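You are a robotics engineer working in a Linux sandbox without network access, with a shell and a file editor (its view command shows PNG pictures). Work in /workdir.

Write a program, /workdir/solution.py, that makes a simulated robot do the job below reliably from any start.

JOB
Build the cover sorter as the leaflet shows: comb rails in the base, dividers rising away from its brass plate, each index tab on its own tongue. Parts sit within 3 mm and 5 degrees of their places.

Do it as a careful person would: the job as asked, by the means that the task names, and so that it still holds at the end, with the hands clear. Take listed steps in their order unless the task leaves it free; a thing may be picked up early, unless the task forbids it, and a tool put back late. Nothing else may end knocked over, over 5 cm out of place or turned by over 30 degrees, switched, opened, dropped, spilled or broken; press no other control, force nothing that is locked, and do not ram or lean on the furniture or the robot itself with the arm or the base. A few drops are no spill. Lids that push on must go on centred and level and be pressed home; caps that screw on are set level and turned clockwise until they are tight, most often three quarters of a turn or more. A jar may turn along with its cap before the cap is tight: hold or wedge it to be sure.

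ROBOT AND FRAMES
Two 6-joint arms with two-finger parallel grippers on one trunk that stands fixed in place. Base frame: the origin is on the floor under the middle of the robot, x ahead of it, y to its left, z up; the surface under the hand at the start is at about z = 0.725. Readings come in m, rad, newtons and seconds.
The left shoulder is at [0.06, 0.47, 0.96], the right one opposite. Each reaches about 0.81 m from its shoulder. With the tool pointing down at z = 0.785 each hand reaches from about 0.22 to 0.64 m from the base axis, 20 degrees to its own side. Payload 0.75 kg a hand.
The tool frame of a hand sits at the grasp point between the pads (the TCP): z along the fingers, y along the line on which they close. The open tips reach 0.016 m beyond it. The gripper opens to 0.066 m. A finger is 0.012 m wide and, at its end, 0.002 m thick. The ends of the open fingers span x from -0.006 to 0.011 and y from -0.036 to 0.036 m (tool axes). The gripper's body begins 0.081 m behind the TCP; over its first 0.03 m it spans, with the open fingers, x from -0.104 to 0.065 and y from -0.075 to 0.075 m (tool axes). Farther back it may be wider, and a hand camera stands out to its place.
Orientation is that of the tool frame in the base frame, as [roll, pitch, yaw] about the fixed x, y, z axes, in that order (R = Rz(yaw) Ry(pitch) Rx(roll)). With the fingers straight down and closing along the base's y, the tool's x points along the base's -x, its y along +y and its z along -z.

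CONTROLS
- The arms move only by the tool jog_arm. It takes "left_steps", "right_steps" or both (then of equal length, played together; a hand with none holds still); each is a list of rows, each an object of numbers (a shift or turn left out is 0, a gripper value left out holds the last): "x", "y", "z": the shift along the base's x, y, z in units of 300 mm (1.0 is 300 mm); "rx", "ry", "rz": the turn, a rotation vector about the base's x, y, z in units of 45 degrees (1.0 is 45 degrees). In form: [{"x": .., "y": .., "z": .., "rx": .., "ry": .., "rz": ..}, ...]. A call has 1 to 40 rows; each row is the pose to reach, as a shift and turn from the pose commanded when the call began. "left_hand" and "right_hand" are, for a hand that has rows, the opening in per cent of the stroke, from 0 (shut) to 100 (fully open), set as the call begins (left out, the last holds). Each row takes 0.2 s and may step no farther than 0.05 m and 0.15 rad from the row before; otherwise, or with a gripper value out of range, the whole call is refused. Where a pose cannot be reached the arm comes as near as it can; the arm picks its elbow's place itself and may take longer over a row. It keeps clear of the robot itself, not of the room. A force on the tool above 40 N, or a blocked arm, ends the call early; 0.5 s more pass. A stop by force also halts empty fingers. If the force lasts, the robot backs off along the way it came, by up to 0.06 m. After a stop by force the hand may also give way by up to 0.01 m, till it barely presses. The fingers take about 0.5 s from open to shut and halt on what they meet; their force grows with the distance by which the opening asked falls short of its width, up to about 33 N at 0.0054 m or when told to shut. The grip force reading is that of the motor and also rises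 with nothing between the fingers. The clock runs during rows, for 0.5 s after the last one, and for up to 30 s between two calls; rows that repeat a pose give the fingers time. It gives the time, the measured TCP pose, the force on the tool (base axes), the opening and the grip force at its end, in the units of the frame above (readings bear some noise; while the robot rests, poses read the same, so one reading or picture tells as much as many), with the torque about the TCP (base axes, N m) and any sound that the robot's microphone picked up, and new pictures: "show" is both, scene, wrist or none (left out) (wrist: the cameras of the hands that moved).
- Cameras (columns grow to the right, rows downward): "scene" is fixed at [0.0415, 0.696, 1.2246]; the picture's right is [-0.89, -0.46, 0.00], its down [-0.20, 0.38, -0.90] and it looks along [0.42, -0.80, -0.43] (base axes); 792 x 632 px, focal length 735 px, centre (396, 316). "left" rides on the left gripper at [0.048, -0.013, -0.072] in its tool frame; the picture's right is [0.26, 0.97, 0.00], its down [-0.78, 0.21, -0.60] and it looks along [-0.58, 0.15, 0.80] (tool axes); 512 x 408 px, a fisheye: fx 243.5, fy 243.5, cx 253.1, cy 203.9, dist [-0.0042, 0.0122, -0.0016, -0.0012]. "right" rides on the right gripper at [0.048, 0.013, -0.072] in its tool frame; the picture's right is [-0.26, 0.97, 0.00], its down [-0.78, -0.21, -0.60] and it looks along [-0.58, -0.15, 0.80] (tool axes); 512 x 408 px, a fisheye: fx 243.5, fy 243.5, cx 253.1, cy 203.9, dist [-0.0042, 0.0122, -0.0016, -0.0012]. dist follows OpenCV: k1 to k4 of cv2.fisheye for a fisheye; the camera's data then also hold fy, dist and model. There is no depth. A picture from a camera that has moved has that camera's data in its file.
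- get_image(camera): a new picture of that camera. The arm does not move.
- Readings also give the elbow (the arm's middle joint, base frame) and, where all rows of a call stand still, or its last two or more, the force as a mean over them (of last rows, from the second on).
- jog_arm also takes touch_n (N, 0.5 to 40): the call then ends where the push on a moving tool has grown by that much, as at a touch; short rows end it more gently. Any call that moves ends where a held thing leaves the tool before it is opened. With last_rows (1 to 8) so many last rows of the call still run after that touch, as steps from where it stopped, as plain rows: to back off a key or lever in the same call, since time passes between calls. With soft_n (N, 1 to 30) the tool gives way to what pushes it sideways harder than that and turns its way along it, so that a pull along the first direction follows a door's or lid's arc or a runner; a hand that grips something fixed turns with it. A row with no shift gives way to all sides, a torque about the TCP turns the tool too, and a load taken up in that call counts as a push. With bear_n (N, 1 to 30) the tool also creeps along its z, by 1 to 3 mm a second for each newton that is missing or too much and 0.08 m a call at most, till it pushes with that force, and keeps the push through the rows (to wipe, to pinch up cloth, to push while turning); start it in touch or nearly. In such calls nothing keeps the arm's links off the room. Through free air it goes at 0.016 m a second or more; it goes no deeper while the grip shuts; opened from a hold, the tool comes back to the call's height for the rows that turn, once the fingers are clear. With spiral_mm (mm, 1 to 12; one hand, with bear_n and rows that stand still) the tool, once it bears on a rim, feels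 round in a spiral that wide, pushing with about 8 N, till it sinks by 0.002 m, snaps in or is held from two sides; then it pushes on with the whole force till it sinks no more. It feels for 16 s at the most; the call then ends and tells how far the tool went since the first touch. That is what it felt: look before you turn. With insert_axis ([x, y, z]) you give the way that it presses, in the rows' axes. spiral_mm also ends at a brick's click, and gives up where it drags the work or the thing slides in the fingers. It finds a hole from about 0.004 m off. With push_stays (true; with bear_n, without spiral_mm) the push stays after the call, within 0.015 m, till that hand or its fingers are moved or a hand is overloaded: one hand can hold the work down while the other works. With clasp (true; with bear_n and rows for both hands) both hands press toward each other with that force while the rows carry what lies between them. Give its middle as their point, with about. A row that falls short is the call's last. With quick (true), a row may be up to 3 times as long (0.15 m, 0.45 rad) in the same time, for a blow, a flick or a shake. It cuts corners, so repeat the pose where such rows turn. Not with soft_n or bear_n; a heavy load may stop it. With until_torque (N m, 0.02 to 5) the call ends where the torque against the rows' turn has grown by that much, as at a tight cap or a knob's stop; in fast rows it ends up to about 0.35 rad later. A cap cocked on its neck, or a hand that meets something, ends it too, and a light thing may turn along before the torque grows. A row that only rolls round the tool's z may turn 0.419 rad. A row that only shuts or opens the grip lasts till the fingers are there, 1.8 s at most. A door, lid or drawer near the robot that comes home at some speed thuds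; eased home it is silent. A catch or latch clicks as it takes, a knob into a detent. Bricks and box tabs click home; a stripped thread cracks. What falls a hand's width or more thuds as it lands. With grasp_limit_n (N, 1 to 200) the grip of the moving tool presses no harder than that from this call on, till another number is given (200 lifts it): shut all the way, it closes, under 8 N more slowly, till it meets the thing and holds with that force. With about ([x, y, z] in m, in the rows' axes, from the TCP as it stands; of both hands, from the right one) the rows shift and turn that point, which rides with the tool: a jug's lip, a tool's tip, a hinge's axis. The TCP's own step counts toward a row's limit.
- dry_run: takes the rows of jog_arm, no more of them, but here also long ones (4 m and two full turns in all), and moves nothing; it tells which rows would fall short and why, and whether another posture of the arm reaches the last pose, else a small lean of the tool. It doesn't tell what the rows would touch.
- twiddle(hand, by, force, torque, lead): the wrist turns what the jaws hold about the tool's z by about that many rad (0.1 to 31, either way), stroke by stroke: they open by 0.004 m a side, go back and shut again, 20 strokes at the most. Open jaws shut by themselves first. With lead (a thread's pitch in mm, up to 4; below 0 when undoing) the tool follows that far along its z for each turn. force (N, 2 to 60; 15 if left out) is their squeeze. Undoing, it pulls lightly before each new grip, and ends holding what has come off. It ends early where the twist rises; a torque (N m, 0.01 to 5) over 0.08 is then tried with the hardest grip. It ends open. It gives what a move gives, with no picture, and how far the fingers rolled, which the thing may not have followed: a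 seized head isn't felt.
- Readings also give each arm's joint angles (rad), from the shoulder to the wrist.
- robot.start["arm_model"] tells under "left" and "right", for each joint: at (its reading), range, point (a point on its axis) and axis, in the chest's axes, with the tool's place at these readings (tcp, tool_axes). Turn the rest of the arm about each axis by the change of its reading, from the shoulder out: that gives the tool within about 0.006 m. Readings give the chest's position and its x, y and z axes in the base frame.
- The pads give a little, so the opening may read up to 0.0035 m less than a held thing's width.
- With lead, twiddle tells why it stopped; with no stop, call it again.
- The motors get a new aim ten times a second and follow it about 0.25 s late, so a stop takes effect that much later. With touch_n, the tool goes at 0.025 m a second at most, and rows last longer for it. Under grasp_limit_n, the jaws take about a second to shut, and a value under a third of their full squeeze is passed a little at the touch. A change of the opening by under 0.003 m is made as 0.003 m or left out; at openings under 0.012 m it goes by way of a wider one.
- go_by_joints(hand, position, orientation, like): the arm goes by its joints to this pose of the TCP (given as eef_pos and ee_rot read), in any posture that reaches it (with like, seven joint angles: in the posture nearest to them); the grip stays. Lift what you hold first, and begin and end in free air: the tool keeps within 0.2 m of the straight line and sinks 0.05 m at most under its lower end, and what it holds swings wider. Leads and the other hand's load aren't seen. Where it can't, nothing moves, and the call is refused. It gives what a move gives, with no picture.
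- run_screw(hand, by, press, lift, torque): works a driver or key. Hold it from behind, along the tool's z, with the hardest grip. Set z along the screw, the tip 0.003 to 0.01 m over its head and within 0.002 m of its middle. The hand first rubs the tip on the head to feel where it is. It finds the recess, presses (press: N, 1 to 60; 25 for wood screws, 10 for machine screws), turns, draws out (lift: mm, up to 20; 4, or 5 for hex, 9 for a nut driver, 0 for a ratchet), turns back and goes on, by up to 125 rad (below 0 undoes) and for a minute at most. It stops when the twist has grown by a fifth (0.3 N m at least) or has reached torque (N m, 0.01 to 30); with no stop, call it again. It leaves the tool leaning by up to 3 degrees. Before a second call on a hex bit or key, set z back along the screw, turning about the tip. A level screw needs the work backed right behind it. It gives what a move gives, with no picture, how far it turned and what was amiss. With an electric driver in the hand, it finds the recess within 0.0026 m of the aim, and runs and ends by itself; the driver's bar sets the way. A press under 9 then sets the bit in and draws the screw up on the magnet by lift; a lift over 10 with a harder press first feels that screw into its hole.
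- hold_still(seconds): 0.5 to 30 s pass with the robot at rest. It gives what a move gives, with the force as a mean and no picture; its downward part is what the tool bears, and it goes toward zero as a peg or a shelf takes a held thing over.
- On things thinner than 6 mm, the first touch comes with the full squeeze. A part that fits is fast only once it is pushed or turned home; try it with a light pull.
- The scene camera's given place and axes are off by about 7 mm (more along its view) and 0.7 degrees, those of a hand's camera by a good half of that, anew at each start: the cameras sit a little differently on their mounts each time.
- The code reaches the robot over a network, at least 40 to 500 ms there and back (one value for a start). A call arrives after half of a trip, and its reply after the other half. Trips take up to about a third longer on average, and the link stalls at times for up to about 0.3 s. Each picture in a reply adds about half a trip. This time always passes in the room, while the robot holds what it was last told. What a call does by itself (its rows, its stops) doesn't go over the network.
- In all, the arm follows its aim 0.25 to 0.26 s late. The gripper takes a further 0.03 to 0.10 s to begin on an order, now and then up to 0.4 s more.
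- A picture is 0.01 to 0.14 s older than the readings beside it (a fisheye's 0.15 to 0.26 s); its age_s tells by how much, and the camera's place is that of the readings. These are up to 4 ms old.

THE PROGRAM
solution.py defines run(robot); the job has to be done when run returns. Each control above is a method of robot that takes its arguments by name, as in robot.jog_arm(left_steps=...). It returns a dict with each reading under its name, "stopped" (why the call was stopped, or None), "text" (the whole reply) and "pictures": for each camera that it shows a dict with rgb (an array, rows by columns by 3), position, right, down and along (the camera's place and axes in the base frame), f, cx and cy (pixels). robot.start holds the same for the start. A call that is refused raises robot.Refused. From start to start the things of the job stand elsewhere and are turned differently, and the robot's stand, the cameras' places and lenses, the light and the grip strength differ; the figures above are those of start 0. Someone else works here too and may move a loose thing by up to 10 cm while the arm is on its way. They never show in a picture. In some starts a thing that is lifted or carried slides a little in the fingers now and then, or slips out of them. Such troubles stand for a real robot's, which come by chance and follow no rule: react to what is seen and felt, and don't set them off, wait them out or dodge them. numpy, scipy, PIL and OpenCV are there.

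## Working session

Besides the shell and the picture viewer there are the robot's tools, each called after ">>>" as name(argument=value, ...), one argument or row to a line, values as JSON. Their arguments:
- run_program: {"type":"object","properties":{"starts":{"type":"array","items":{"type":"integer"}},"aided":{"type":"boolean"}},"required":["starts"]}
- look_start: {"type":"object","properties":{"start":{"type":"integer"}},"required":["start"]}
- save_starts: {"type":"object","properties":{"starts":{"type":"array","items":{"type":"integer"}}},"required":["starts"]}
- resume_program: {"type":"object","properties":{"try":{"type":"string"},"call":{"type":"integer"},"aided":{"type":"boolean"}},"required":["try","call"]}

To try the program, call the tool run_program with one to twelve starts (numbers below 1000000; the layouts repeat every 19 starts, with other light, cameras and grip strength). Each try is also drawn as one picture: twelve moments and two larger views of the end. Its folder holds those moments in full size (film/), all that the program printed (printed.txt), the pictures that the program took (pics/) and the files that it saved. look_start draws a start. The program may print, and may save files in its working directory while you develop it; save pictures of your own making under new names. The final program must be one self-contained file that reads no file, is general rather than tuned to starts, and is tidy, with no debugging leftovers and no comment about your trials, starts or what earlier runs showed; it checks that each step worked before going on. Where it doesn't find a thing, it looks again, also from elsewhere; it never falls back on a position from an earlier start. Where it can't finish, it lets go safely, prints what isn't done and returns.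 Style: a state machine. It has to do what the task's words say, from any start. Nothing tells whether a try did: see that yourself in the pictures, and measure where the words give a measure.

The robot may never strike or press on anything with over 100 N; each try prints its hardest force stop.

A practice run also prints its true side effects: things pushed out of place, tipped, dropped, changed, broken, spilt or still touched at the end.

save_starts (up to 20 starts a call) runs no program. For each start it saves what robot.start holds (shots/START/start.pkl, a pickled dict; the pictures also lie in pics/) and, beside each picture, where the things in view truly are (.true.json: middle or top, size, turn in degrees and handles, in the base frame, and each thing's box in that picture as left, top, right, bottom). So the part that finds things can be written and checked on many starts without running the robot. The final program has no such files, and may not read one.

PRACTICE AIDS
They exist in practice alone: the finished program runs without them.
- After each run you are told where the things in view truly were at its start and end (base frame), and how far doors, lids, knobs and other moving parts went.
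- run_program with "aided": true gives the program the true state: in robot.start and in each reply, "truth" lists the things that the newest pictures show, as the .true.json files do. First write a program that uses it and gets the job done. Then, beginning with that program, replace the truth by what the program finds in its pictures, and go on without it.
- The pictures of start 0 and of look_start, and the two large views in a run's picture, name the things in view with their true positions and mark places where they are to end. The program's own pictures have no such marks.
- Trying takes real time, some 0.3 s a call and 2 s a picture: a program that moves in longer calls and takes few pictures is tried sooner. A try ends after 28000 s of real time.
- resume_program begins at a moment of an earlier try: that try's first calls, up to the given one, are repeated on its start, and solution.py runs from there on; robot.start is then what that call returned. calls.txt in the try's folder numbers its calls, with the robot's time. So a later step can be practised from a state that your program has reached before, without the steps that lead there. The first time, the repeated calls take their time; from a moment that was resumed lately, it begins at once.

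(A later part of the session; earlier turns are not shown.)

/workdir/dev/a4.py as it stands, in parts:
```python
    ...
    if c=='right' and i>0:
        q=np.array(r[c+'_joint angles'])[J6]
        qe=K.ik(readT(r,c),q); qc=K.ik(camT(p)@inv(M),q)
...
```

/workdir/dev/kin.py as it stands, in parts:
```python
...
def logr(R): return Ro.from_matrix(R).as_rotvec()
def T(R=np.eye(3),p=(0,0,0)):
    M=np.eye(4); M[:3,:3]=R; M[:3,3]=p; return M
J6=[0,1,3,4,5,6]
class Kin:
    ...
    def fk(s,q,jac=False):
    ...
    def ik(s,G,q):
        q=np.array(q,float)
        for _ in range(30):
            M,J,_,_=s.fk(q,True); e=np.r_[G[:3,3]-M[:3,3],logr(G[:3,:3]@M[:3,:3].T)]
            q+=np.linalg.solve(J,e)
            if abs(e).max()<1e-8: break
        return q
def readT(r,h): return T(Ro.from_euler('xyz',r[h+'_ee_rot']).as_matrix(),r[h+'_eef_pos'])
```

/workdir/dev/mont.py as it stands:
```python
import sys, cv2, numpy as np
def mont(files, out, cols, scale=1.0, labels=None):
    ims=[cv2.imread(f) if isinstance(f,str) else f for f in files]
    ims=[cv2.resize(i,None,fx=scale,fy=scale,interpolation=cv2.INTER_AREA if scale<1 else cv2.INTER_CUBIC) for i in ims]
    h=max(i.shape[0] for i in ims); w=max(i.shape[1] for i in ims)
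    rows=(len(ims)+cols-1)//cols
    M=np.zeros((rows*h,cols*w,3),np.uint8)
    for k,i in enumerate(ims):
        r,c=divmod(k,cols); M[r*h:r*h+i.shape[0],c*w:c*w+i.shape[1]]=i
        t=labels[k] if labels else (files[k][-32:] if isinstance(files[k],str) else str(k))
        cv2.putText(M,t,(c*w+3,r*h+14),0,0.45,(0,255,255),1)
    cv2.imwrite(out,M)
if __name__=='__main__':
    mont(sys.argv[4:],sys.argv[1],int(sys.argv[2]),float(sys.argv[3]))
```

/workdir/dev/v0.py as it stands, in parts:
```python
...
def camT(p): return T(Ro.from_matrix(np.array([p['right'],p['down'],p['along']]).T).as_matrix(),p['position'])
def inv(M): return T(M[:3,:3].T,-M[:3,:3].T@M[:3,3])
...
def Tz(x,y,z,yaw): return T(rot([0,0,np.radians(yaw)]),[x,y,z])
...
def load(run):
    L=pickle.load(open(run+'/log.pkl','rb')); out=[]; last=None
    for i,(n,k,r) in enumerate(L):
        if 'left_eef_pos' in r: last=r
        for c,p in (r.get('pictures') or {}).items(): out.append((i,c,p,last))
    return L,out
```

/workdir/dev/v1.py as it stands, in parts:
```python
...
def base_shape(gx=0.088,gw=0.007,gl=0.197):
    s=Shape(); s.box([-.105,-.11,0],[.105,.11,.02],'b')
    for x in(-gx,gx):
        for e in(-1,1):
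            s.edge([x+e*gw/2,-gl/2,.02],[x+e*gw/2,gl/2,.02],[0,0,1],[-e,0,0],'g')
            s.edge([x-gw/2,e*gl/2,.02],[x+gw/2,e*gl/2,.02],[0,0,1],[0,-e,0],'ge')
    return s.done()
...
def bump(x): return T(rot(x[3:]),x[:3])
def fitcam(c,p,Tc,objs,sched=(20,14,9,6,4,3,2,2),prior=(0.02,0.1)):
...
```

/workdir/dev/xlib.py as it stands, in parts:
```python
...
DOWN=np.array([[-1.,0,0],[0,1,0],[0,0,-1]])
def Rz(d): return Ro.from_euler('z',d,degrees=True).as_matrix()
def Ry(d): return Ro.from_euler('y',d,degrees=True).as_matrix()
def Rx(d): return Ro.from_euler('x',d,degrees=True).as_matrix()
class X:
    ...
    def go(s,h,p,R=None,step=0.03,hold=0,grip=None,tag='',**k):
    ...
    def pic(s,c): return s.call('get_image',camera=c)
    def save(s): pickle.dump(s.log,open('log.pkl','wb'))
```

View /workdir/dev/m2.png

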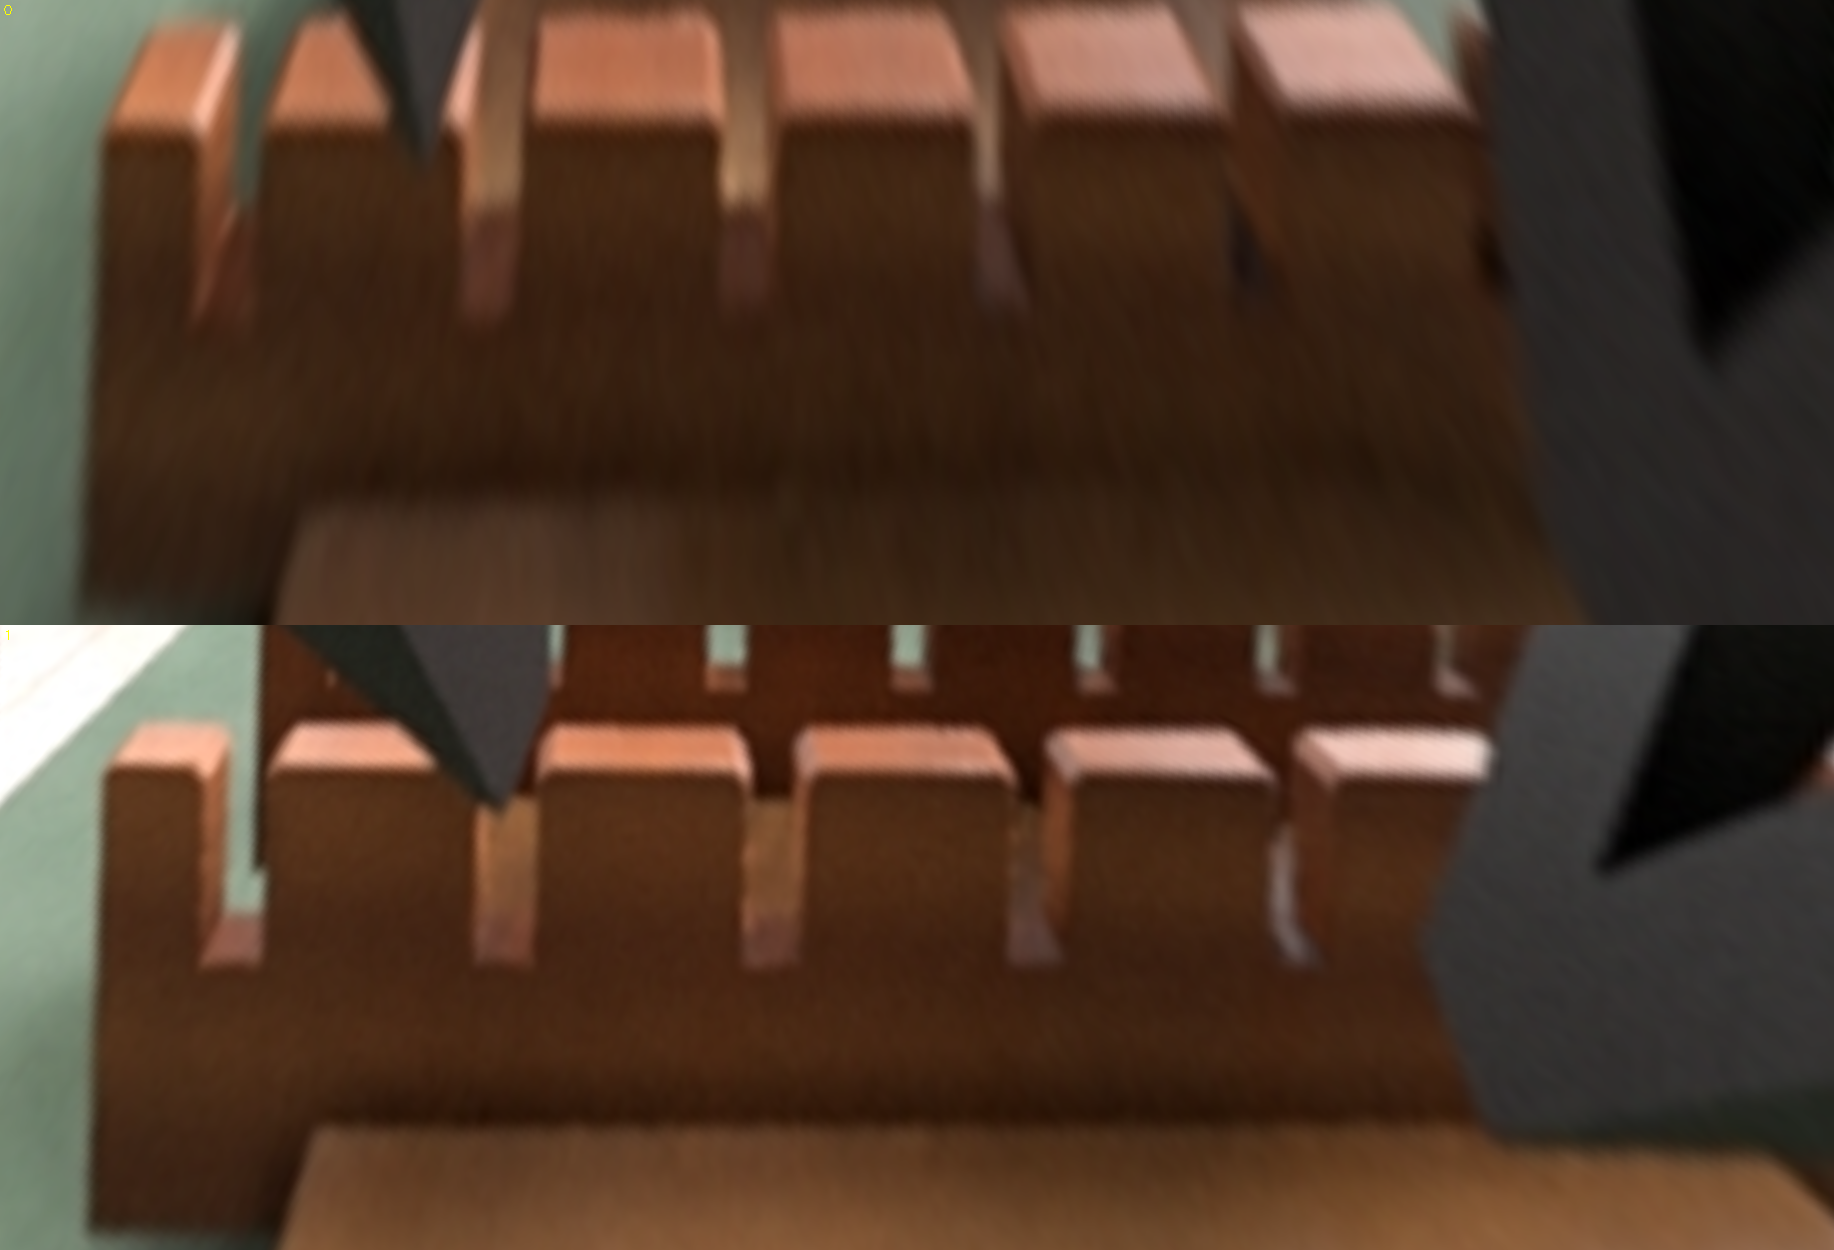

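```bash
cd /workdir; cat > dev/a6.py <<'E'
from v1 import *
from scipy.optimize import least_squares
B=Tz(0.415,-0.059,0.725,-89); objs=[(base_shape(),B)]
for c,sel,yaw in(('left',{'003':(1,6,7,8,9)},.113),('right',{'003':(13,15,16,17,19),'004':(5,19,40)},-.05)):
    D=[]
    for run,ids in sel.items():
        L,P=load(f'runs/{run}_start0'); K=Kin(L[0][2],c)
        for i,cc,p,r in P:
            if cc==c and i in ids:
                Tt=readT(r,c); T0=Tt@bump(np.array([0,0,0,0,0,-yaw]))
                Tc,s=fitcam(c,p,T0@inv(Tt)@camT(p),objs); print(i,np.round(s,2))
                if s[0]>.8 and s[1]>200: D.append((K,K.ik(Tt,np.array(r[c+'_joint angles'])[J6]),Tc,inv(Tt)@camT(p)))
    def f(x):
        o=[x[:6]/[.012,.012,.012,.03,.03,.1],x[6:]/np.repeat([.003,.006],3)]
        for K,q,Tc,M in D:
            E=inv(Tc)@K.fk(q+x[:6])@M@bump(x[6:]); o+=[E[:3,3]/.001,logr(E[:3,:3])/.004]
        return np.concatenate(o)
    s=least_squares(f,np.zeros(12)); print(c,list(s.x.round(4).tolist()),s.fun[12:].reshape(-1,6).round(1))
E
python3 dev/a6.py
```

```text
1 [  0.77 265.9    0.52]
6 [  0.77 553.23   0.51]
7 [  0.83 517.17   0.46]
8 [  0.96 262.86   0.28]
9 [  0.85 408.8    0.45]
left [-0.0093, -0.0041, -0.0062, 0.0202, 0.0186, 0.1004, 0.0005, 0.0, 0.0037, 0.0014, -0.0081, -0.0065] [[-0.2 -1.7  1.8 -0.3  0.8  0.2]
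 [ 1.7  0.7 -0.4  0.4 -1.3 -0.6]
 [-1.5  1.  -1.7 -0.3  1.4  1.2]]
13 [  0.97 382.19   0.29]
15 [  0.99 542.82   0.29]
16 [  0.98 366.93   0.27]
17 [  0.66 309.44   0.62]
19 [  0.91 322.99   0.42]
5 [  0.98 365.     0.22]
19 [  0.94 400.56   0.31]
40 [  0.99 342.     0.22]
right [-0.0061, 0.0281, -0.0113, 0.0067, 0.0018, 0.0452, 0.0024, 0.0003, -0.0183, -0.0209, -0.0043, -0.0034] [[-0.6  6.8 16.1  8.5  6.6  2.3]
 [-2.1 -0.1 -4.1 -1.7  0.2  0.5]
 [ 0.4 -1.7 -3.1 -1.6 -2.4 -1.3]
 [-0.2 -2.9  4.6  1.   4.4  2.6]
 [ 0.5 -1.2 -3.5 -1.4 -2.5 -1.2]
 [ 1.2 -0.5 -3.  -1.5 -2.8 -1.2]
 [ 1.1 -1.2 -4.5 -1.  -3.  -1.3]]
```

```bash
cd /workdir; cat > dev/e3.py <<'E'
def run(robot):
    x=X(robot)
    OFF={'left':np.array([-0.0093,-0.0041,-0.0062,0.0202,0.0186,0.1054]),'right':np.array([0.0083,-0.009,0.008,-0.001,0.004,0.058])}
    K={h:Kin(robot.start,h) for h in OFF}
    for h in OFF: x.cmd[h]=(x.cmd[h][0],DOWN)
    def qn(h): return K[h].ik(readT(x.last,h),np.array(x.last[h+'_joint angles'])[J6])
    def to(h,p,R,it=0,**k):
        qt=K[h].ik(T(R,p),qn(h))-OFF[h]; d=qt-qn(h)
        qc=qt+np.array([0,-.04 if d[1]<-.005 else -.006,-.008,0,0,0])
        for i in range(it+1):
            M=K[h].fk(qc); x.go(h,M[:3,3],M[:3,:3],hold=2,**(k if i==it else {}))
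            e=qt-qn(h); qc+=e*np.where(abs(e)>.002,1,0)
        M=K[h].fk(qn(h)+OFF[h]); print('   true err',np.round((M[:3,3]-p)*1e3,1))
    def grip(h,g,**k): x.go(h,*x.cmd[h],hold=4,grip=g,**k)
    try:
        to('left',[.33,.36,.85],Ry(15)@DOWN)
        for g in(100,75,50,25,0): grip('left',g,show='wrist')
        to('right',[.29,-.08,.95],Ry(15)@DOWN)
        for g in(100,75,50,25,0): grip('right',g,show='wrist')
        grip('right',50)
        # rail
        R=Rz(-9)@DOWN; c=np.array([.401,.192,.775])+Rz(-9)@[0.014,0,0]
        to('left',c+[0,0,.06],R,grip=50); to('left',c+[0,0,.03],R,1,show='wrist'); to('left',c,R,1,show='wrist')
        grip('left',0,show='wrist'); to('left',c+[0,0,.08],R,show='wrist')
        to('left',[.40,.0,.92],DOWN,show='wrist')
        to('right',[.40,-.20,1.0],Rz(90)@DOWN)
        for dx in(-.05,.0,.05):
            to('right',[.39+dx,-.07,.93],Rz(90)@Ry(-35)@DOWN,grip=100,show='wrist')
        to('right',[.39,-.12,.93],Rz(90)@Ry(-45)@DOWN,show='both')
        to('right',[.39,-.18,1.0],Rz(90)@Ry(-60)@DOWN,show='wrist')
        to('right',[.40,-.25,1.0],Rz(81)@DOWN,grip=40)
        to('left',[.30,.25,.95],DOWN); to('left',[.28,.30,.78],DOWN); grip('left',100); to('left',[.28,.30,.95],DOWN)
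        # divider
        R=Rz(81)@DOWN; c=np.array([.470,-.315,.852])
        to('right',c+[0,0,.06],R,1,show='wrist'); to('right',c,R,1,show='wrist'); grip('right',0,show='wrist')
        to('right',c+[0,0,.14],R,show='wrist'); to('right',[.42,-.10,1.0],Rz(0)@DOWN,show='wrist')
        for dx in(-.08,0,.08):
            to('left',[.42+dx,-.03,.92],Rz(-90)@Ry(-40)@DOWN,show='wrist')
        to('left',[.42,.04,.93],Rz(-90)@Ry(-50)@DOWN,show='both')
        to('left',[.42,.04,1.03],Rz(-90)@Ry(-55)@DOWN,show='wrist')
        to('left',[.42,.2,.95],Rz(-25)@DOWN)
        to('right',c+[0,0,.14],R); to('right',c+[0,0,.04],R,1);to('right',c,R); grip('right',50); to('right',c+[0,0,.14],R)
        # tab
        R=Rz(-25)@DOWN; c=np.array([.434,.309,.748])
        to('left',c+[0,0,.05],R,1,show='wrist'); to('left',c,R,1,show='wrist'); grip('left',0,show='wrist')
        to('left',c+[0,0,.2],R); to('left',[.42,.0,.93],Rx(-80)@DOWN,show='wrist')
        to('right',[.42,-.2,1.0],Rz(90)@DOWN,grip=100)
        for y in(-.07,-.04,-.025):
            to('right',[.41,y,.925],Rz(90)@Ry(-50)@DOWN,show='wrist')
        x.pic('scene')
    finally: x.save()
E
cat dev/xlib.py dev/kin.py dev/e3.py > solution.py
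```

```text
(no output)
```

>>> run_program(
  starts=[0],
  aided=true,
)

```text
start 0: the program ran to its end; ended at 138 s after 63 calls; force stops 0; side effects: tab is still touched; picture: runs/005_start0/film.png
truly, at the start (base frame, m): sorter base middle [0.415, -0.059, 0.735], turned -89.0 degrees; comb rail middle [0.401, 0.192, 0.759], turned -9.0 degrees; comb rail middle [0.394, 0.148, 0.759], turned -9.0 degrees; plywood divider middle [0.357, -0.297, 0.763], turned -99.0 degrees; plywood divider middle [0.32, -0.29, 0.773], turned -99.0 degrees; red index tab middle [0.488, 0.318, 0.738], turned -101.0 degrees; plywood divider middle [0.432, -0.309, 0.779], turned -99.0 degrees; orange index tab middle [0.596, 0.209, 0.738], turned -3.0 degrees; plywood divider middle [0.507, -0.321, 0.784], turned -99.0 degrees; yellow index tab middle [0.434, 0.309, 0.738], turned -25.0 degrees; plywood divider middle [0.395, -0.303, 0.79], turned -99.0 degrees; green index tab middle [0.55, 0.218, 0.738], turned 109.0 degrees; plywood divider middle [0.545, -0.327, 0.795], turned -99.0 degrees; blue index tab middle [0.67, 0.256, 0.738], turned -137.0 degrees; plywood divider middle [0.47, -0.315, 0.801], turned -99.0 degrees; purple index tab middle [0.564, 0.072, 0.738], turned 156.0 degrees
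truly, at the end (base frame, m): sorter base middle [0.415, -0.059, 0.735], turned -89.0 degrees; comb rail middle [0.281, 0.294, 0.749], turned -1.0 degrees; comb rail middle [0.394, 0.151, 0.759], turned -9.0 degrees; plywood divider middle [0.357, -0.297, 0.763], turned -99.0 degrees; plywood divider middle [0.32, -0.29, 0.773], turned -99.0 degrees; red index tab middle [0.488, 0.318, 0.738], turned -101.0 degrees; plywood divider middle [0.432, -0.309, 0.779], turned -99.0 degrees; orange index tab middle [0.596, 0.209, 0.738], turned -3.0 degrees; plywood divider middle [0.507, -0.321, 0.784], turned -99.0 degrees; yellow index tab middle [0.424, -0.003, 0.937], turned 1.0 degrees; plywood divider middle [0.398, -0.303, 0.79], turned -99.0 degrees; green index tab middle [0.55, 0.218, 0.738], turned 109.0 degrees; plywood divider middle [0.545, -0.327, 0.795], turned -99.0 degrees; blue index tab middle [0.67, 0.256, 0.738], turned -137.0 degrees; plywood divider middle [0.474, -0.316, 0.801], turned -99.0 degrees; purple index tab middle [0.564, 0.072, 0.738], turned 156.0 degrees
.4] w 0.0659 
   true err [ 9.8  9.9 10.1]
41  left t=90.9 err [-3.6  2.4  2.6] [ 0.62  0.95 -0.58] F [-3.5, 3.7, -0.4] w 0.0659 
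   true err [-2.2  0.9  9.4]
42  left t=92.7 err [-3.3  1.6  0.8] [ 0.58  1.07 -0.74] F [-6.1, 5.4, -1.4] w 0.0659 
   true err [-2.2  0.6  7.9]
43  left t=94.8 err [ -2.1  -0.1 -14.4] [ 1.69  2.58 -0.71] F [3.3, -3.5, -0.5] w 0.0659 
   true err [ 0.2 -1.9 10.5]
44  left t=96.9 err [  0.8  -0.9 -19.5] [ 2.    2.71 -0.76] F [0.5, 0.0, -1.4] w 0.0659 
   true err [-0.5  0.1  5.5]
45  left t=100.7 err [-3.5  1.3  6.4] [-0.2   0.61 -0.15] F [-2.6, 2.8, 0.4] w 0.0659 
   true err [-1.8 -0.  11.5]
46  right t=104.2 err [-72.5   2.4  -6.3] [-0.57  1.94 -0.04] F [3.8, 2.3, 2.0] w 0.0 
   true err [-72.4   1.6  13.2]
47  right t=106.2 err [-73.5   0.9   6.1] [ 0.4   0.2  -0.02] F [0.2, 0.5, 2.4] w 0.0 
48  right t=107.9 err [-77.5   1.4   1.9] [0.64 0.85 0.24] F [-2.9, -1.5, 0.3] w 0.0 
   true err [-11.4 -11.3 -14.8]
49  right t=109.6 err [-75.8  -0.7  -6.6] [-0.34  2.36  0.16] F [3.6, 0.7, -0.2] w 0.0 
   true err [-72.7  -0.3  -2.3]
50  right t=111.5 err [-74.3  -0.8  -5.2] [-0.43  1.51  0.1 ] F [4.8, 0.7, -0.6] w 0.0329 
51  right t=113.7 err [-73.9   1.  -10.6] [-0.67  2.11  0.13] F [-0.1, 0.5, -2.6] w 0.0329 
   true err [-72.4   0.7  -6. ]
52  left t=116.2 err [-0.9 -0.1 11. ] [-0.38  0.04  0.02] F [0.6, -0.3, 1.9] w 0.0659 
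53  left t=117.5 err [-1.1  0.2 10.4] [-0.57  0.24  0.13] F [1.0, -0.9, 2.0] w 0.0659 
   true err [-0.6  0.3 -0.5]
54  left t=119.1 err [-0.9  0.9 11.6] [-0.28  0.12  0.06] F [0.9, -0.3, 1.1] w 0.0659 
55  left t=120.5 err [-1.   1.8 11.2] [-0.48  0.42  0.15] F [-0.1, -0.7, 1.0] w 0.0659 
   true err [-0.5  0.9 -0.5]
56  left t=122.7 err [-1.6  2.2 10.5] [-0.46  0.34  0.26] F [-1.0, 0.7, 3.9] w 0.0115 
57  left t=125.5 err [-3.4  1.  -9.1] [ 0.62  2.73 -0.19] F [-0.3, 0.8, -1.7] w 0.0115 
   true err [-1.2 -0.1  9.7]
58  left t=129.1 err [-1.1  3.8  3.2] [0.52 0.73 0.5 ] F [-1.7, 2.3, 0.4] w 0.0115 
   true err [0.4 2.5 9.3]
59  right t=131.3 err [-73.6  -0.5   2.7] [ 0.18  0.75 -0.04] F [-1.7, -2.6, -1.2] w 0.0659 
   true err [-72.3  -0.6   7.4]
60  right t=134.1 err [-72.8   1.3   5. ] [0.21 0.1  0.42] F [0.3, 0.1, 1.8] w 0.0659 
   true err [-70.8   1.8  10.5]
61  right t=135.7 err [-75.3  -1.2   0.7] [-0.28  0.55  0.4 ] F [-2.2, -2.2, 0.0] w 0.0659 
   true err [-73.4  -0.6   6.5]
62  right t=137.1 err [-75.3  -1.4   0.3] [-0.31  0.61  0.6 ] F [-2.6, -3.0, 0.8] w 0.0659 
   true err [-73.5  -0.8   6.2]
```

```bash
cd /workdir; grep " right t" runs/005_start0/printed.txt | sed -n 7,22p | cut -c1-260; python3 - <<'E'
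import sys; sys.path.insert(0,'dev')
from v1 import *
from mont import mont
L,P=load('runs/005_start0')
print([(i,c[0]) for i,c,p,r in P])
for i in range(20,40):
    t=[l for l in L[i][2]['text'].split('\n') if not l.startswith(('left','right','chest','clock'))]
    if t: print(i,t)
S=[(i,c,p) for i,c,p,r in P if i>13 and c!='scene']
mont([p['rgb'][...,::-1] for i,c,p in S],'dev/m1.png',6,0.6,[f'{i}{c}' for i,c,p in S])
E
```

```text
13  right t=28.8 err [ 0.9 -0.5  0.8] [-0.56 -0.04  0.05] F [0.0, -0.5, 0.5] w 0.0329 
22  right t=47.8 err [  1.3   2.2 -11.6] [-1.25  1.86  0.19] F [3.2, 3.4, 0.6] w 0.0329 
23  right t=50.1 err [ 1.1 -0.7  4.3] [0.02 0.33 0.02] F [1.4, -0.6, 1.0] w 0.0659 
24  right t=51.4 err [-26.5  -1.    0.1] [-0.13  0.78  0.03] F [-3.2, -3.0, 0.7] w 0.0659 
25  right t=52.4 err [-76.2  -0.    0.3] [-0.09  0.82  0.02] F [-2.6, -2.3, -0.3] w 0.0659 
26  right t=54.3 err [-74.4   2.5  -8.1] [-0.96  1.5   0.5 ] F [2.8, 1.5, -0.1] w 0.0659 
27  right t=56.3 err [-71.3   3.2  -5. ] [-0.5   1.24  0.2 ] F [1.9, 1.5, -0.2] w 0.0659 
28  right t=59.3 err [-73.6  -0.2   3.9] [0.38 0.48 0.08] F [-2.1, -2.6, -1.1] w 0.0259 
33  right t=71.5 err [-73.3   2.5   5.9] [0.64 0.29 0.09] F [-0.4, -0.2, 1.9] w 0.0259 
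34  right t=73.3 err [-75.8   2.8   2.8] [ 0.36  0.68 -0.13] F [-4.3, -1.2, 0.5] w 0.0259 
35  right t=75.1 err [-74.1  -1.   -4.7] [-0.38  2.02 -0.02] F [4.1, 1.0, 0.3] w 0.0259 
36  right t=76.8 err [-77.8   3.1   4.3] [0.44 0.94 0.17] F [-4.6, -0.6, 3.5] w 0.0255 
37  right t=78.8 err [-75.8   1.8   4.2] [0.52 0.64 0.28] F [-0.4, 0.7, 1.2] w 0.0 
38  right t=81.3 err [-73.1   0.7  -9. ] [-0.7   2.41  0.08] F [0.3, -0.4, -2.3] w 0.0 
39  right t=84.9 err [-72.3   0.2   0.5] [-0.6  -0.27  0.16] F [-2.5, -3.5, -0.7] w 0.0 
46  right t=104.2 err [-72.5   2.4  -6.3] [-0.57  1.94 -0.04] F [3.8, 2.3, 2.0] w 0.0 
[(0, 's'), (0, 'r'), (0, 'l'), (2, 'l'), (3, 'l'), (4, 'l'), (5, 'l'), (6, 'l'), (8, 'r'), (9, 'r'), (10, 'r'), (11, 'r'), (12, 'r'), (16, 'l'), (18, 'l'), (19, 'l'), (20, 'l'), (21, 'l'), (23, 'r'), (24, 'r'), (25, 'r'), (26, 's'), (26, 'r'), (27, 'r'), (34, 'r'), (36, 'r'), (37, 'r'), (38, 'r'), (39, 'r'), (40, 'l'), (41, 'l'), (42, 'l'), (43, 's'), (43, 'l'), (44, 'l'), (53, 'l'), (55, 'l'), (56, 'l'), (58, 'l'), (60, 'r'), (61, 'r'), (62, 'r'), (63, 's')]
```

View /workdir/dev/m1.png

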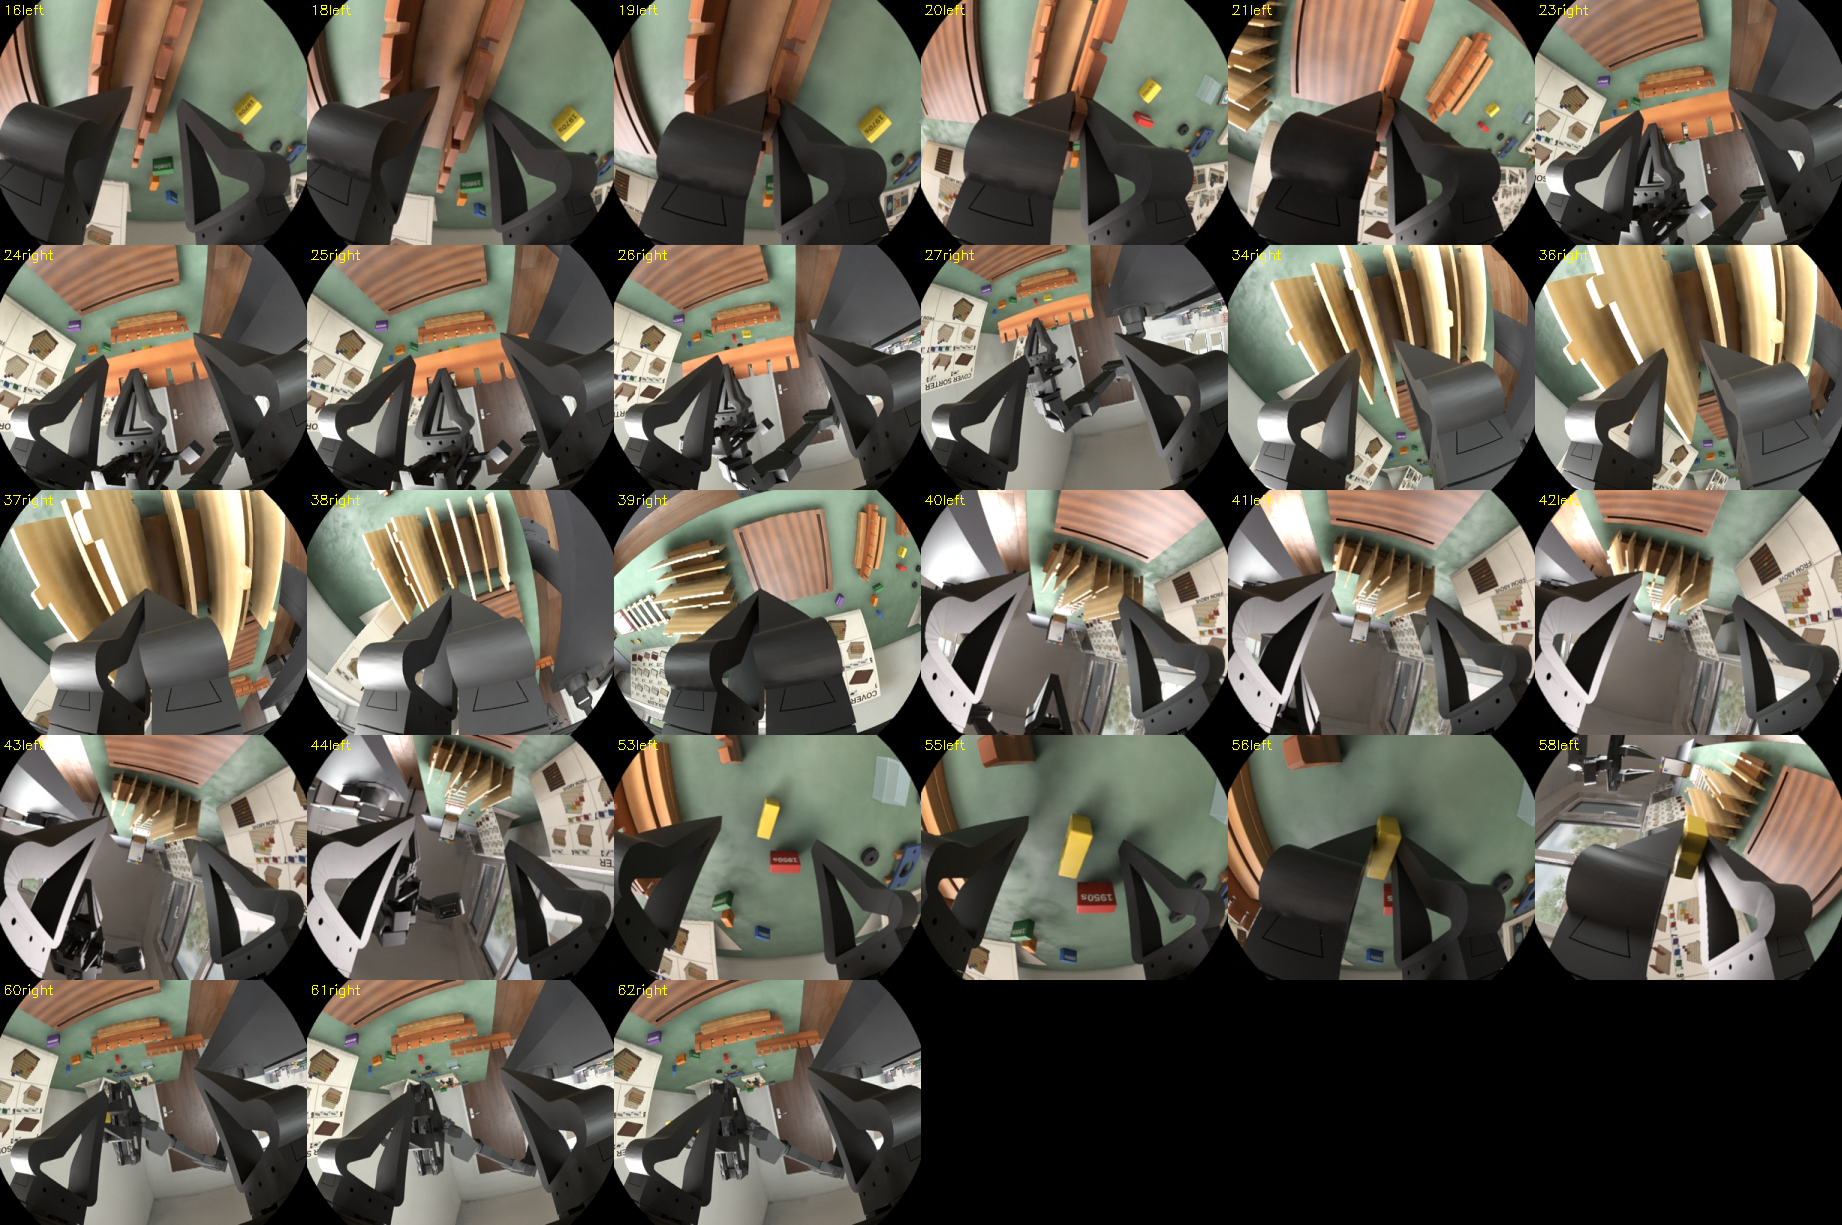

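```bash
cd /workdir; python3 - <<'E'
import sys; sys.path.insert(0,'dev')
from v1 import *
from mont import mont
L,P=load('runs/005_start0')
for i in (24,25): print([l for l in L[i][2]['text'].split('\n') if not l.startswith(('left_','right_','chest','clock'))], [k for k in L[i][2]][-8:])
print(L[19][2]['text'])
D={(i,c):p for i,c,p,r in P}
a=cv2.resize(D[23,'right']['rgb'][120:408,60:400,::-1],None,fx=2.6,fy=2.6,interpolation=cv2.INTER_CUBIC)
b=cv2.resize(D[26,'scene']['rgb'][0:340,200:600,::-1],None,fx=2.2,fy=2.2,interpolation=cv2.INTER_CUBIC)
mont([a,b],'dev/m1.png',2,1)
E
```

```text
['right hand out of reach, approached as far as the arm can: row 2 (row 2: the arm would meet the other arm; short by 0.024 m and 0.0 rad)', "right joints allow a turn about the tool's z of: [0.0, -1.745]"] ['right_joint angles', 'right_elbow', 'right hand out of reach, approached as far as the arm can', "right joints allow a turn about the tool's z of", 'chest position', 'chest axes', 'truth', 'pictures']
['right hand out of reach, approached as far as the arm can: row 1 (row 1: the arm would meet the other arm; short by 0.025 m and 0.0 rad)', "right joints allow a turn about the tool's z of: [0.0, -1.745]"] ['right_joint angles', 'right_elbow', 'right hand out of reach, approached as far as the arm can', "right joints allow a turn about the tool's z of", 'chest position', 'chest axes', 'truth', 'pictures']
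clock: 39.1
left_eef_pos: [0.4148, 0.1889, 0.7707]
left_ee_rot: [3.136, 0.014, 2.86]
left_wrist_force: [-1.0, -0.2, 4.0]
left_mean force: [-0.78, 0.63, 2.64]
left_torque: [-0.08, -0.09, -0.03]
left_grip_width: 0.0052
left_grip_force: 33.0
left_joint angles: [0.675, 0.628, 0.0, 1.66, -0.014, 0.843, 0.403]
left_elbow: [0.235, 0.3299, 1.1679]
right_eef_pos: [0.2964, -0.0791, 0.9527]
right_ee_rot: [3.124, -0.253, -3.091]
right_wrist_force: [0.5, -0.5, 0.4]
right_mean force: [-0.27, -0.33, 0.13]
right_torque: [-0.01, -0.02, 0.01]
right_grip_width: 0.0329
right_grip_force: 0.1
right_joint angles: [0.937, 0.471, 0.0, 1.283, 0.208, 1.539, 0.864]
right_elbow: [0.172, -0.3182, 1.1998]
left joints allow a turn about the tool's z of: [3.316, -2.618]
chest position: [0.0001, -0.0001, 0.96]
chest axes: [[1.0, 0.0, 0.0001], [0.0, 1.0, 0.0], [-0.0001, 0.0, 1.0]]
```

View /workdir/dev/m1.png

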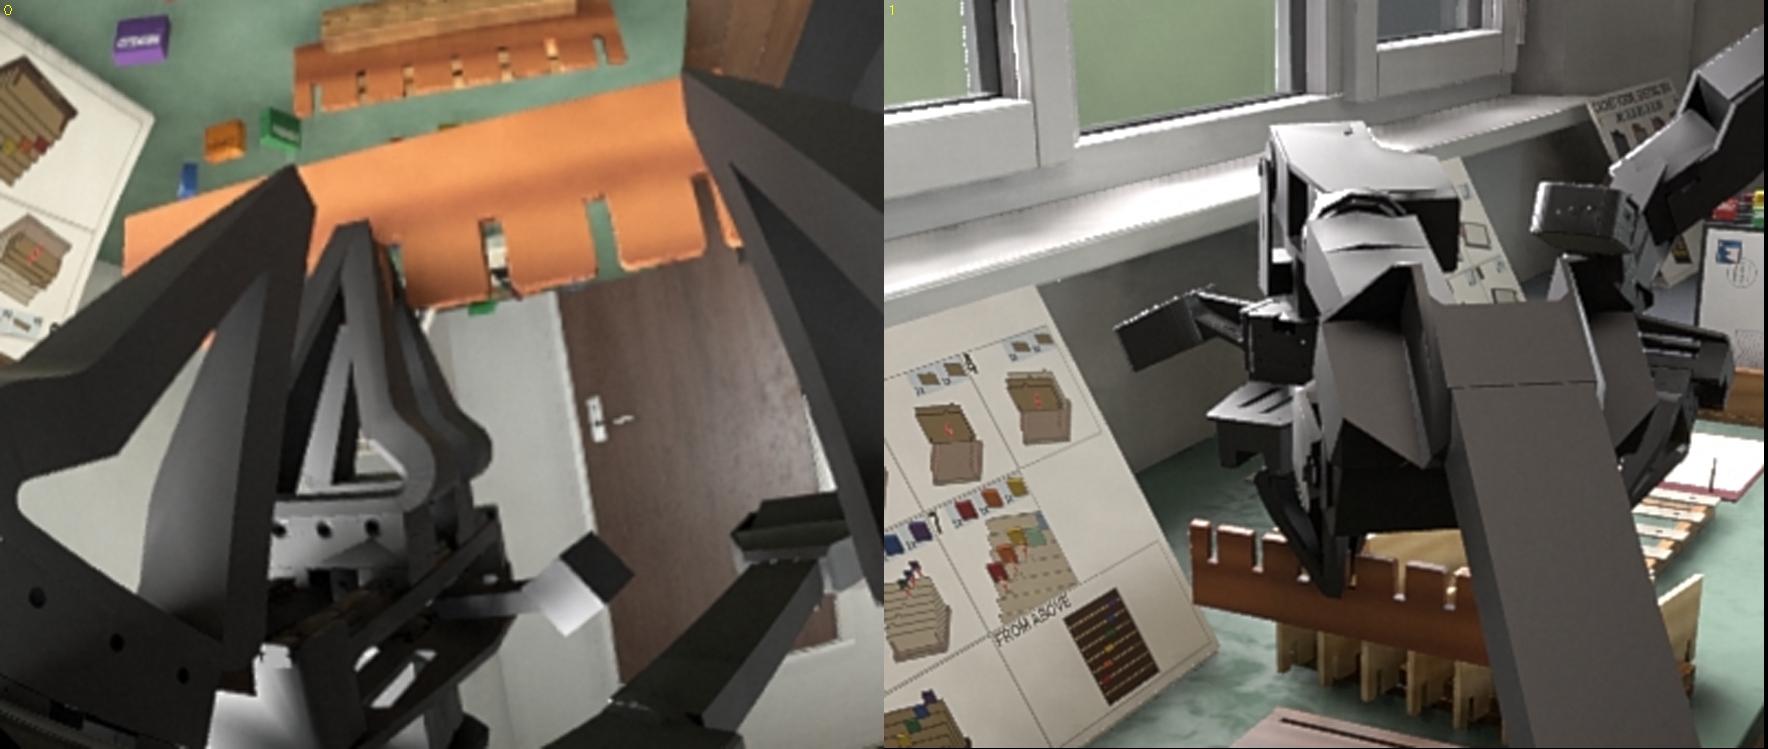

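```bash
cd /workdir; python3 - <<'E'
s=open('dev/e3.py').read()
a=s.index("    try:"); 
s=s[:a]+'''    try:
        to('left',[.40,.25,.98],DOWN)
        to('right',[.40,-.25,1.0],Rz(81)@DOWN,grip=40)
        R=Rz(81)@DOWN; c=np.array([.470,-.315,.852])
        to('right',c+[0,0,.06],R,1,show='wrist'); to('right',c,R,1,show='wrist'); grip('right',0,show='wrist')
        to('right',c+[0,0,.14],R,show='wrist'); to('right',[.42,-.10,1.0],Rz(0)@DOWN,show='wrist')
        for dx in(-.08,0,.08):
            to('left',[.42+dx,-.02,.89],Rz(-90)@Ry(-40)@DOWN,show='wrist')
        to('left',[.42,.04,.93],Rz(-90)@Ry(-50)@DOWN,show='both')
        to('left',[.42,.06,1.0],Rz(-90)@Ry(-55)@DOWN,show='wrist')
        to('left',[.42,.2,.95],Rz(-25)@DOWN)
        to('right',c+[0,0,.14],R); to('right',c+[0,0,.04],R,1);to('right',c,R); grip('right',50); to('right',c+[0,0,.14],R)
        R=Rz(-25)@DOWN; c=np.array([.434,.309,.748])
        to('left',c+[0,0,.05],R,1); to('left',c,R,1); grip('left',0)
        to('left',c+[0,0,.2],R); to('left',[.42,.0,.93],Rx(-80)@DOWN)
        to('right',[.42,-.2,1.0],Rz(90)@DOWN,grip=100)
        for y in(-.07,-.04,-.025):
            to('right',[.42,y,.905],Rz(90)@Ry(-50)@DOWN,show='wrist')
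        to('right',[.42,-.2,1.0],Rz(90)@DOWN,grip=100)
        for p,R in(([.40,-.10,.80],Rz(-90)@Ry(-35)@DOWN),([.30,-.17,.80],Rz(-30)@Ry(-35)@DOWN)):
            pass
        to('left',[.42,.25,.95],DOWN)
        to('right',[.42,-.12,1.0],Rz(-60)@DOWN)
        to('right',[.42,-.13,.86],Rz(-99)@DOWN,show='wrist')
        to('right',[.42,-.12,1.0],Rz(-60)@DOWN)
        to('right',[.27,-.28,1.0],Rz(-9)@DOWN)
        to('right',[.27,-.28,.83],Rz(-9)@Ry(-10)@DOWN,show='wrist')
        to('right',[.27,-.28,1.0],Rz(-9)@DOWN)
        to('right',[.42,-.47,1.0],Rz(81)@DOWN)
        to('right',[.40,-.46,.88],Rz(81)@DOWN,show='wrist')
    finally: x.save()
'''
open('dev/e3b.py','w').write(s)
E
cat dev/xlib.py dev/kin.py dev/e3b.py > solution.py
```

```text
(no output)
```

>>> run_program(
  starts=[0],
  aided=true,
)

```text
start 0: the program ran to its end; ended at 104 s after 42 calls; force stops 0; side effects: tab is still touched; picture: runs/006_start0/film.png
truly, at the start (base frame, m): sorter base middle [0.415, -0.059, 0.735], turned -89.0 degrees; comb rail middle [0.401, 0.192, 0.759], turned -9.0 degrees; comb rail middle [0.394, 0.148, 0.759], turned -9.0 degrees; plywood divider middle [0.357, -0.297, 0.763], turned -99.0 degrees; plywood divider middle [0.32, -0.29, 0.773], turned -99.0 degrees; red index tab middle [0.488, 0.318, 0.738], turned -101.0 degrees; plywood divider middle [0.432, -0.309, 0.779], turned -99.0 degrees; orange index tab middle [0.596, 0.209, 0.738], turned -3.0 degrees; plywood divider middle [0.507, -0.321, 0.784], turned -99.0 degrees; yellow index tab middle [0.434, 0.309, 0.738], turned -25.0 degrees; plywood divider middle [0.395, -0.303, 0.79], turned -99.0 degrees; green index tab middle [0.55, 0.218, 0.738], turned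 109.0 degrees; plywood divider middle [0.545, -0.327, 0.795], turned -99.0 degrees; blue index tab middle [0.67, 0.256, 0.738], turned -137.0 degrees; plywood divider middle [0.47, -0.315, 0.801], turned -99.0 degrees; purple index tab middle [0.564, 0.072, 0.738], turned 156.0 degrees
truly, at the end (base frame, m): sorter base middle [0.415, -0.059, 0.735], turned -89.0 degrees; comb rail middle [0.401, 0.192, 0.759], turned -9.0 degrees; comb rail middle [0.394, 0.148, 0.759], turned -9.0 degrees; plywood divider middle [0.357, -0.297, 0.763], turned -99.0 degrees; plywood divider middle [0.32, -0.29, 0.773], turned -99.0 degrees; red index tab middle [0.488, 0.318, 0.738], turned -101.0 degrees; plywood divider middle [0.432, -0.309, 0.779], turned -99.0 degrees; orange index tab middle [0.596, 0.209, 0.738], turned -3.0 degrees; plywood divider middle [0.511, -0.322, 0.785], turned -99.0 degrees; yellow index tab middle [0.232, 0.44, 0.872], turned 19.0 degrees; plywood divider middle [0.395, -0.303, 0.79], turned -99.0 degrees; green index tab middle [0.55, 0.218, 0.738], turned 109.0 degrees; plywood divider middle [0.545, -0.327, 0.795], turned -99.0 degrees; blue index tab middle [0.67, 0.256, 0.738], turned -137.0 degrees; plywood divider middle [0.499, -0.321, 0.81], turned -99.0 degrees; purple index tab middle [0.564, 0.072, 0.738], turned 156.0 degrees
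 [0.25 0.39 0.1 ] F [1.0, 0.8, 1.3] w 0.0333 
21  right t=49.3 err [  1.    0.4 -15.6] [-0.54  2.87  0.37] F [1.2, 0.1, -1.6] w 0.0333 
   true err [1.2 0.5 4.5]
22  left t=51.8 err [-0.3  0.2 10.6] [-0.53  0.13  0.07] F [0.6, -0.9, -0.1] w 0.0659 
23  left t=53.1 err [-0.7  1.8  9.3] [-0.58  0.32  0.19] F [-0.4, 0.4, 0.5] w 0.0659 
   true err [-0.8  1.6 -1.2]
24  left t=54.6 err [-1.8  0.6  9.9] [-0.39  0.47  0.06] F [-0.3, 0.2, 1.7] w 0.0659 
25  left t=56.0 err [-0.9  1.8 10.2] [-0.47  0.09  0.27] F [-0.1, 0.1, 1.4] w 0.0659 
   true err [0.6 1.2 0.3]
26  left t=58.1 err [-1.5  1.4  9.4] [-0.6   0.31 -0.02] F [0.8, 0.6, 4.4] w 0.0115 
27  left t=60.8 err [-3.9  2.2 -9.2] [ 0.5   2.54 -0.36] F [-0.2, -0.4, -2.1] w 0.0115 
   true err [-1.7  1.1  9.6]
28  left t=64.4 err [-1.3  4.6  2.3] [0.87 0.95 0.42] F [-3.0, 2.3, 0.3] w 0.0115 
   true err [0.2 3.3 8.4]
29  right t=66.5 err [-0.3 -2.   0.2] [-0.05  0.68  0.18] F [-3.1, -3.2, -1.2] w 0.0659 
   true err [ 0.9 -1.1  5.4]
30  right t=69.2 err [ 0.5 -0.3  3. ] [0.04 0.34 0.21] F [-0.2, 1.0, 1.0] w 0.0659 
   true err [2.7 1.2 8.8]
31  right t=70.9 err [-1.8 -2.7 -1.4] [-0.21  0.71  0.18] F [-2.2, -2.6, 0.5] w 0.0659 
   true err [ 0.3 -1.1  4.7]
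32  right t=72.3 err [-1.8 -3.  -1.3] [-0.24  0.69  0.29] F [-3.9, -2.9, -0.5] w 0.0659 
   true err [ 0.1 -1.4  4.9]
33  right t=75.2 err [  0.8   1.1 -12.5] [-0.87  2.33  0.2 ] F [0.0, 0.1, -0.7] w 0.0659 
   true err [0.6 1.  8.1]
34  left t=79.4 err [ 28.7 -68.3  19. ] [-12.     3.17  -6.12] F [3.3, -1.8, 0.7] w 0.0115 
   true err [-191.5  187.6  -67.7]
35  right t=85.0 err [ 1.2 -1.5  0.1] [-0.94  0.27  0.16] F [-4.5, -4.3, -1.8] w 0.0659 
   true err [ 2.1 -0.6  5.5]
36  right t=87.3 err [-1.   0.6  4. ] [-0.88  0.09  0.39] F [-0.3, 1.1, 1.4] w 0.0659 
   true err [1.2 2.7 9.2]
37  right t=89.7 err [  2.1  -0.6 -19. ] [-2.56  1.8  -0.14] F [-0.3, -0.4, -3.1] w 0.0659 
   true err [ 1.7 -1.   3.7]
38  right t=92.4 err [ 1.1  1.8 -0.8] [-1.01  0.72  0.01] F [3.0, 2.2, 0.7] w 0.0659 
   true err [ 1.2  1.9 13. ]
39  right t=94.9 err [0.5 0.2 5.7] [-0.22 -0.49  0.12] F [1.1, 0.2, 1.5] w 0.0659 
   true err [3.3 3.3 9.1]
40  right t=97.6 err [ 0.6 -0.3 -4.9] [-1.23  0.85  0.06] F [0.0, -0.4, -2.1] w 0.0659 
   true err [ 0.7 -0.2  8.9]
41  right t=101.5 err [-2.   0.6  1.9] [0.7  0.45 0.08] F [-3.9, 0.0, -2.1] w 0.0659 
   true err [-0.2  0.6  6.5]
42  right t=103.7 err [ 0.3 -0.8  6.3] [0.55 0.29 0.1 ] F [1.1, 0.0, 1.0] w 0.0659 
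   true err [ 3.7 -0.6 10.4]
```

```bash
cd /workdir; python3 - <<'E'
import sys; sys.path.insert(0,'dev')
from v1 import *
from mont import mont
L,P=load('runs/006_start0')
for i in range(len(L)):
    t=[l for l in L[i][2]['text'].split('\n') if 'reach' in l]
    if t: print(i,t)
S=[(i,c,p) for i,c,p,r in P if i>3 and c!='scene']
mont([p['rgb'][...,::-1] for i,c,p in S],'dev/m1.png',4,0.85,[f'{i}{c}' for i,c,p in S])
E
```

```text
34 ["left hand out of reach, approached as far as the arm can: row 17 (row 17: the arm would meet the robot's body; short by 0.017 m and 0.052 rad)"]
```

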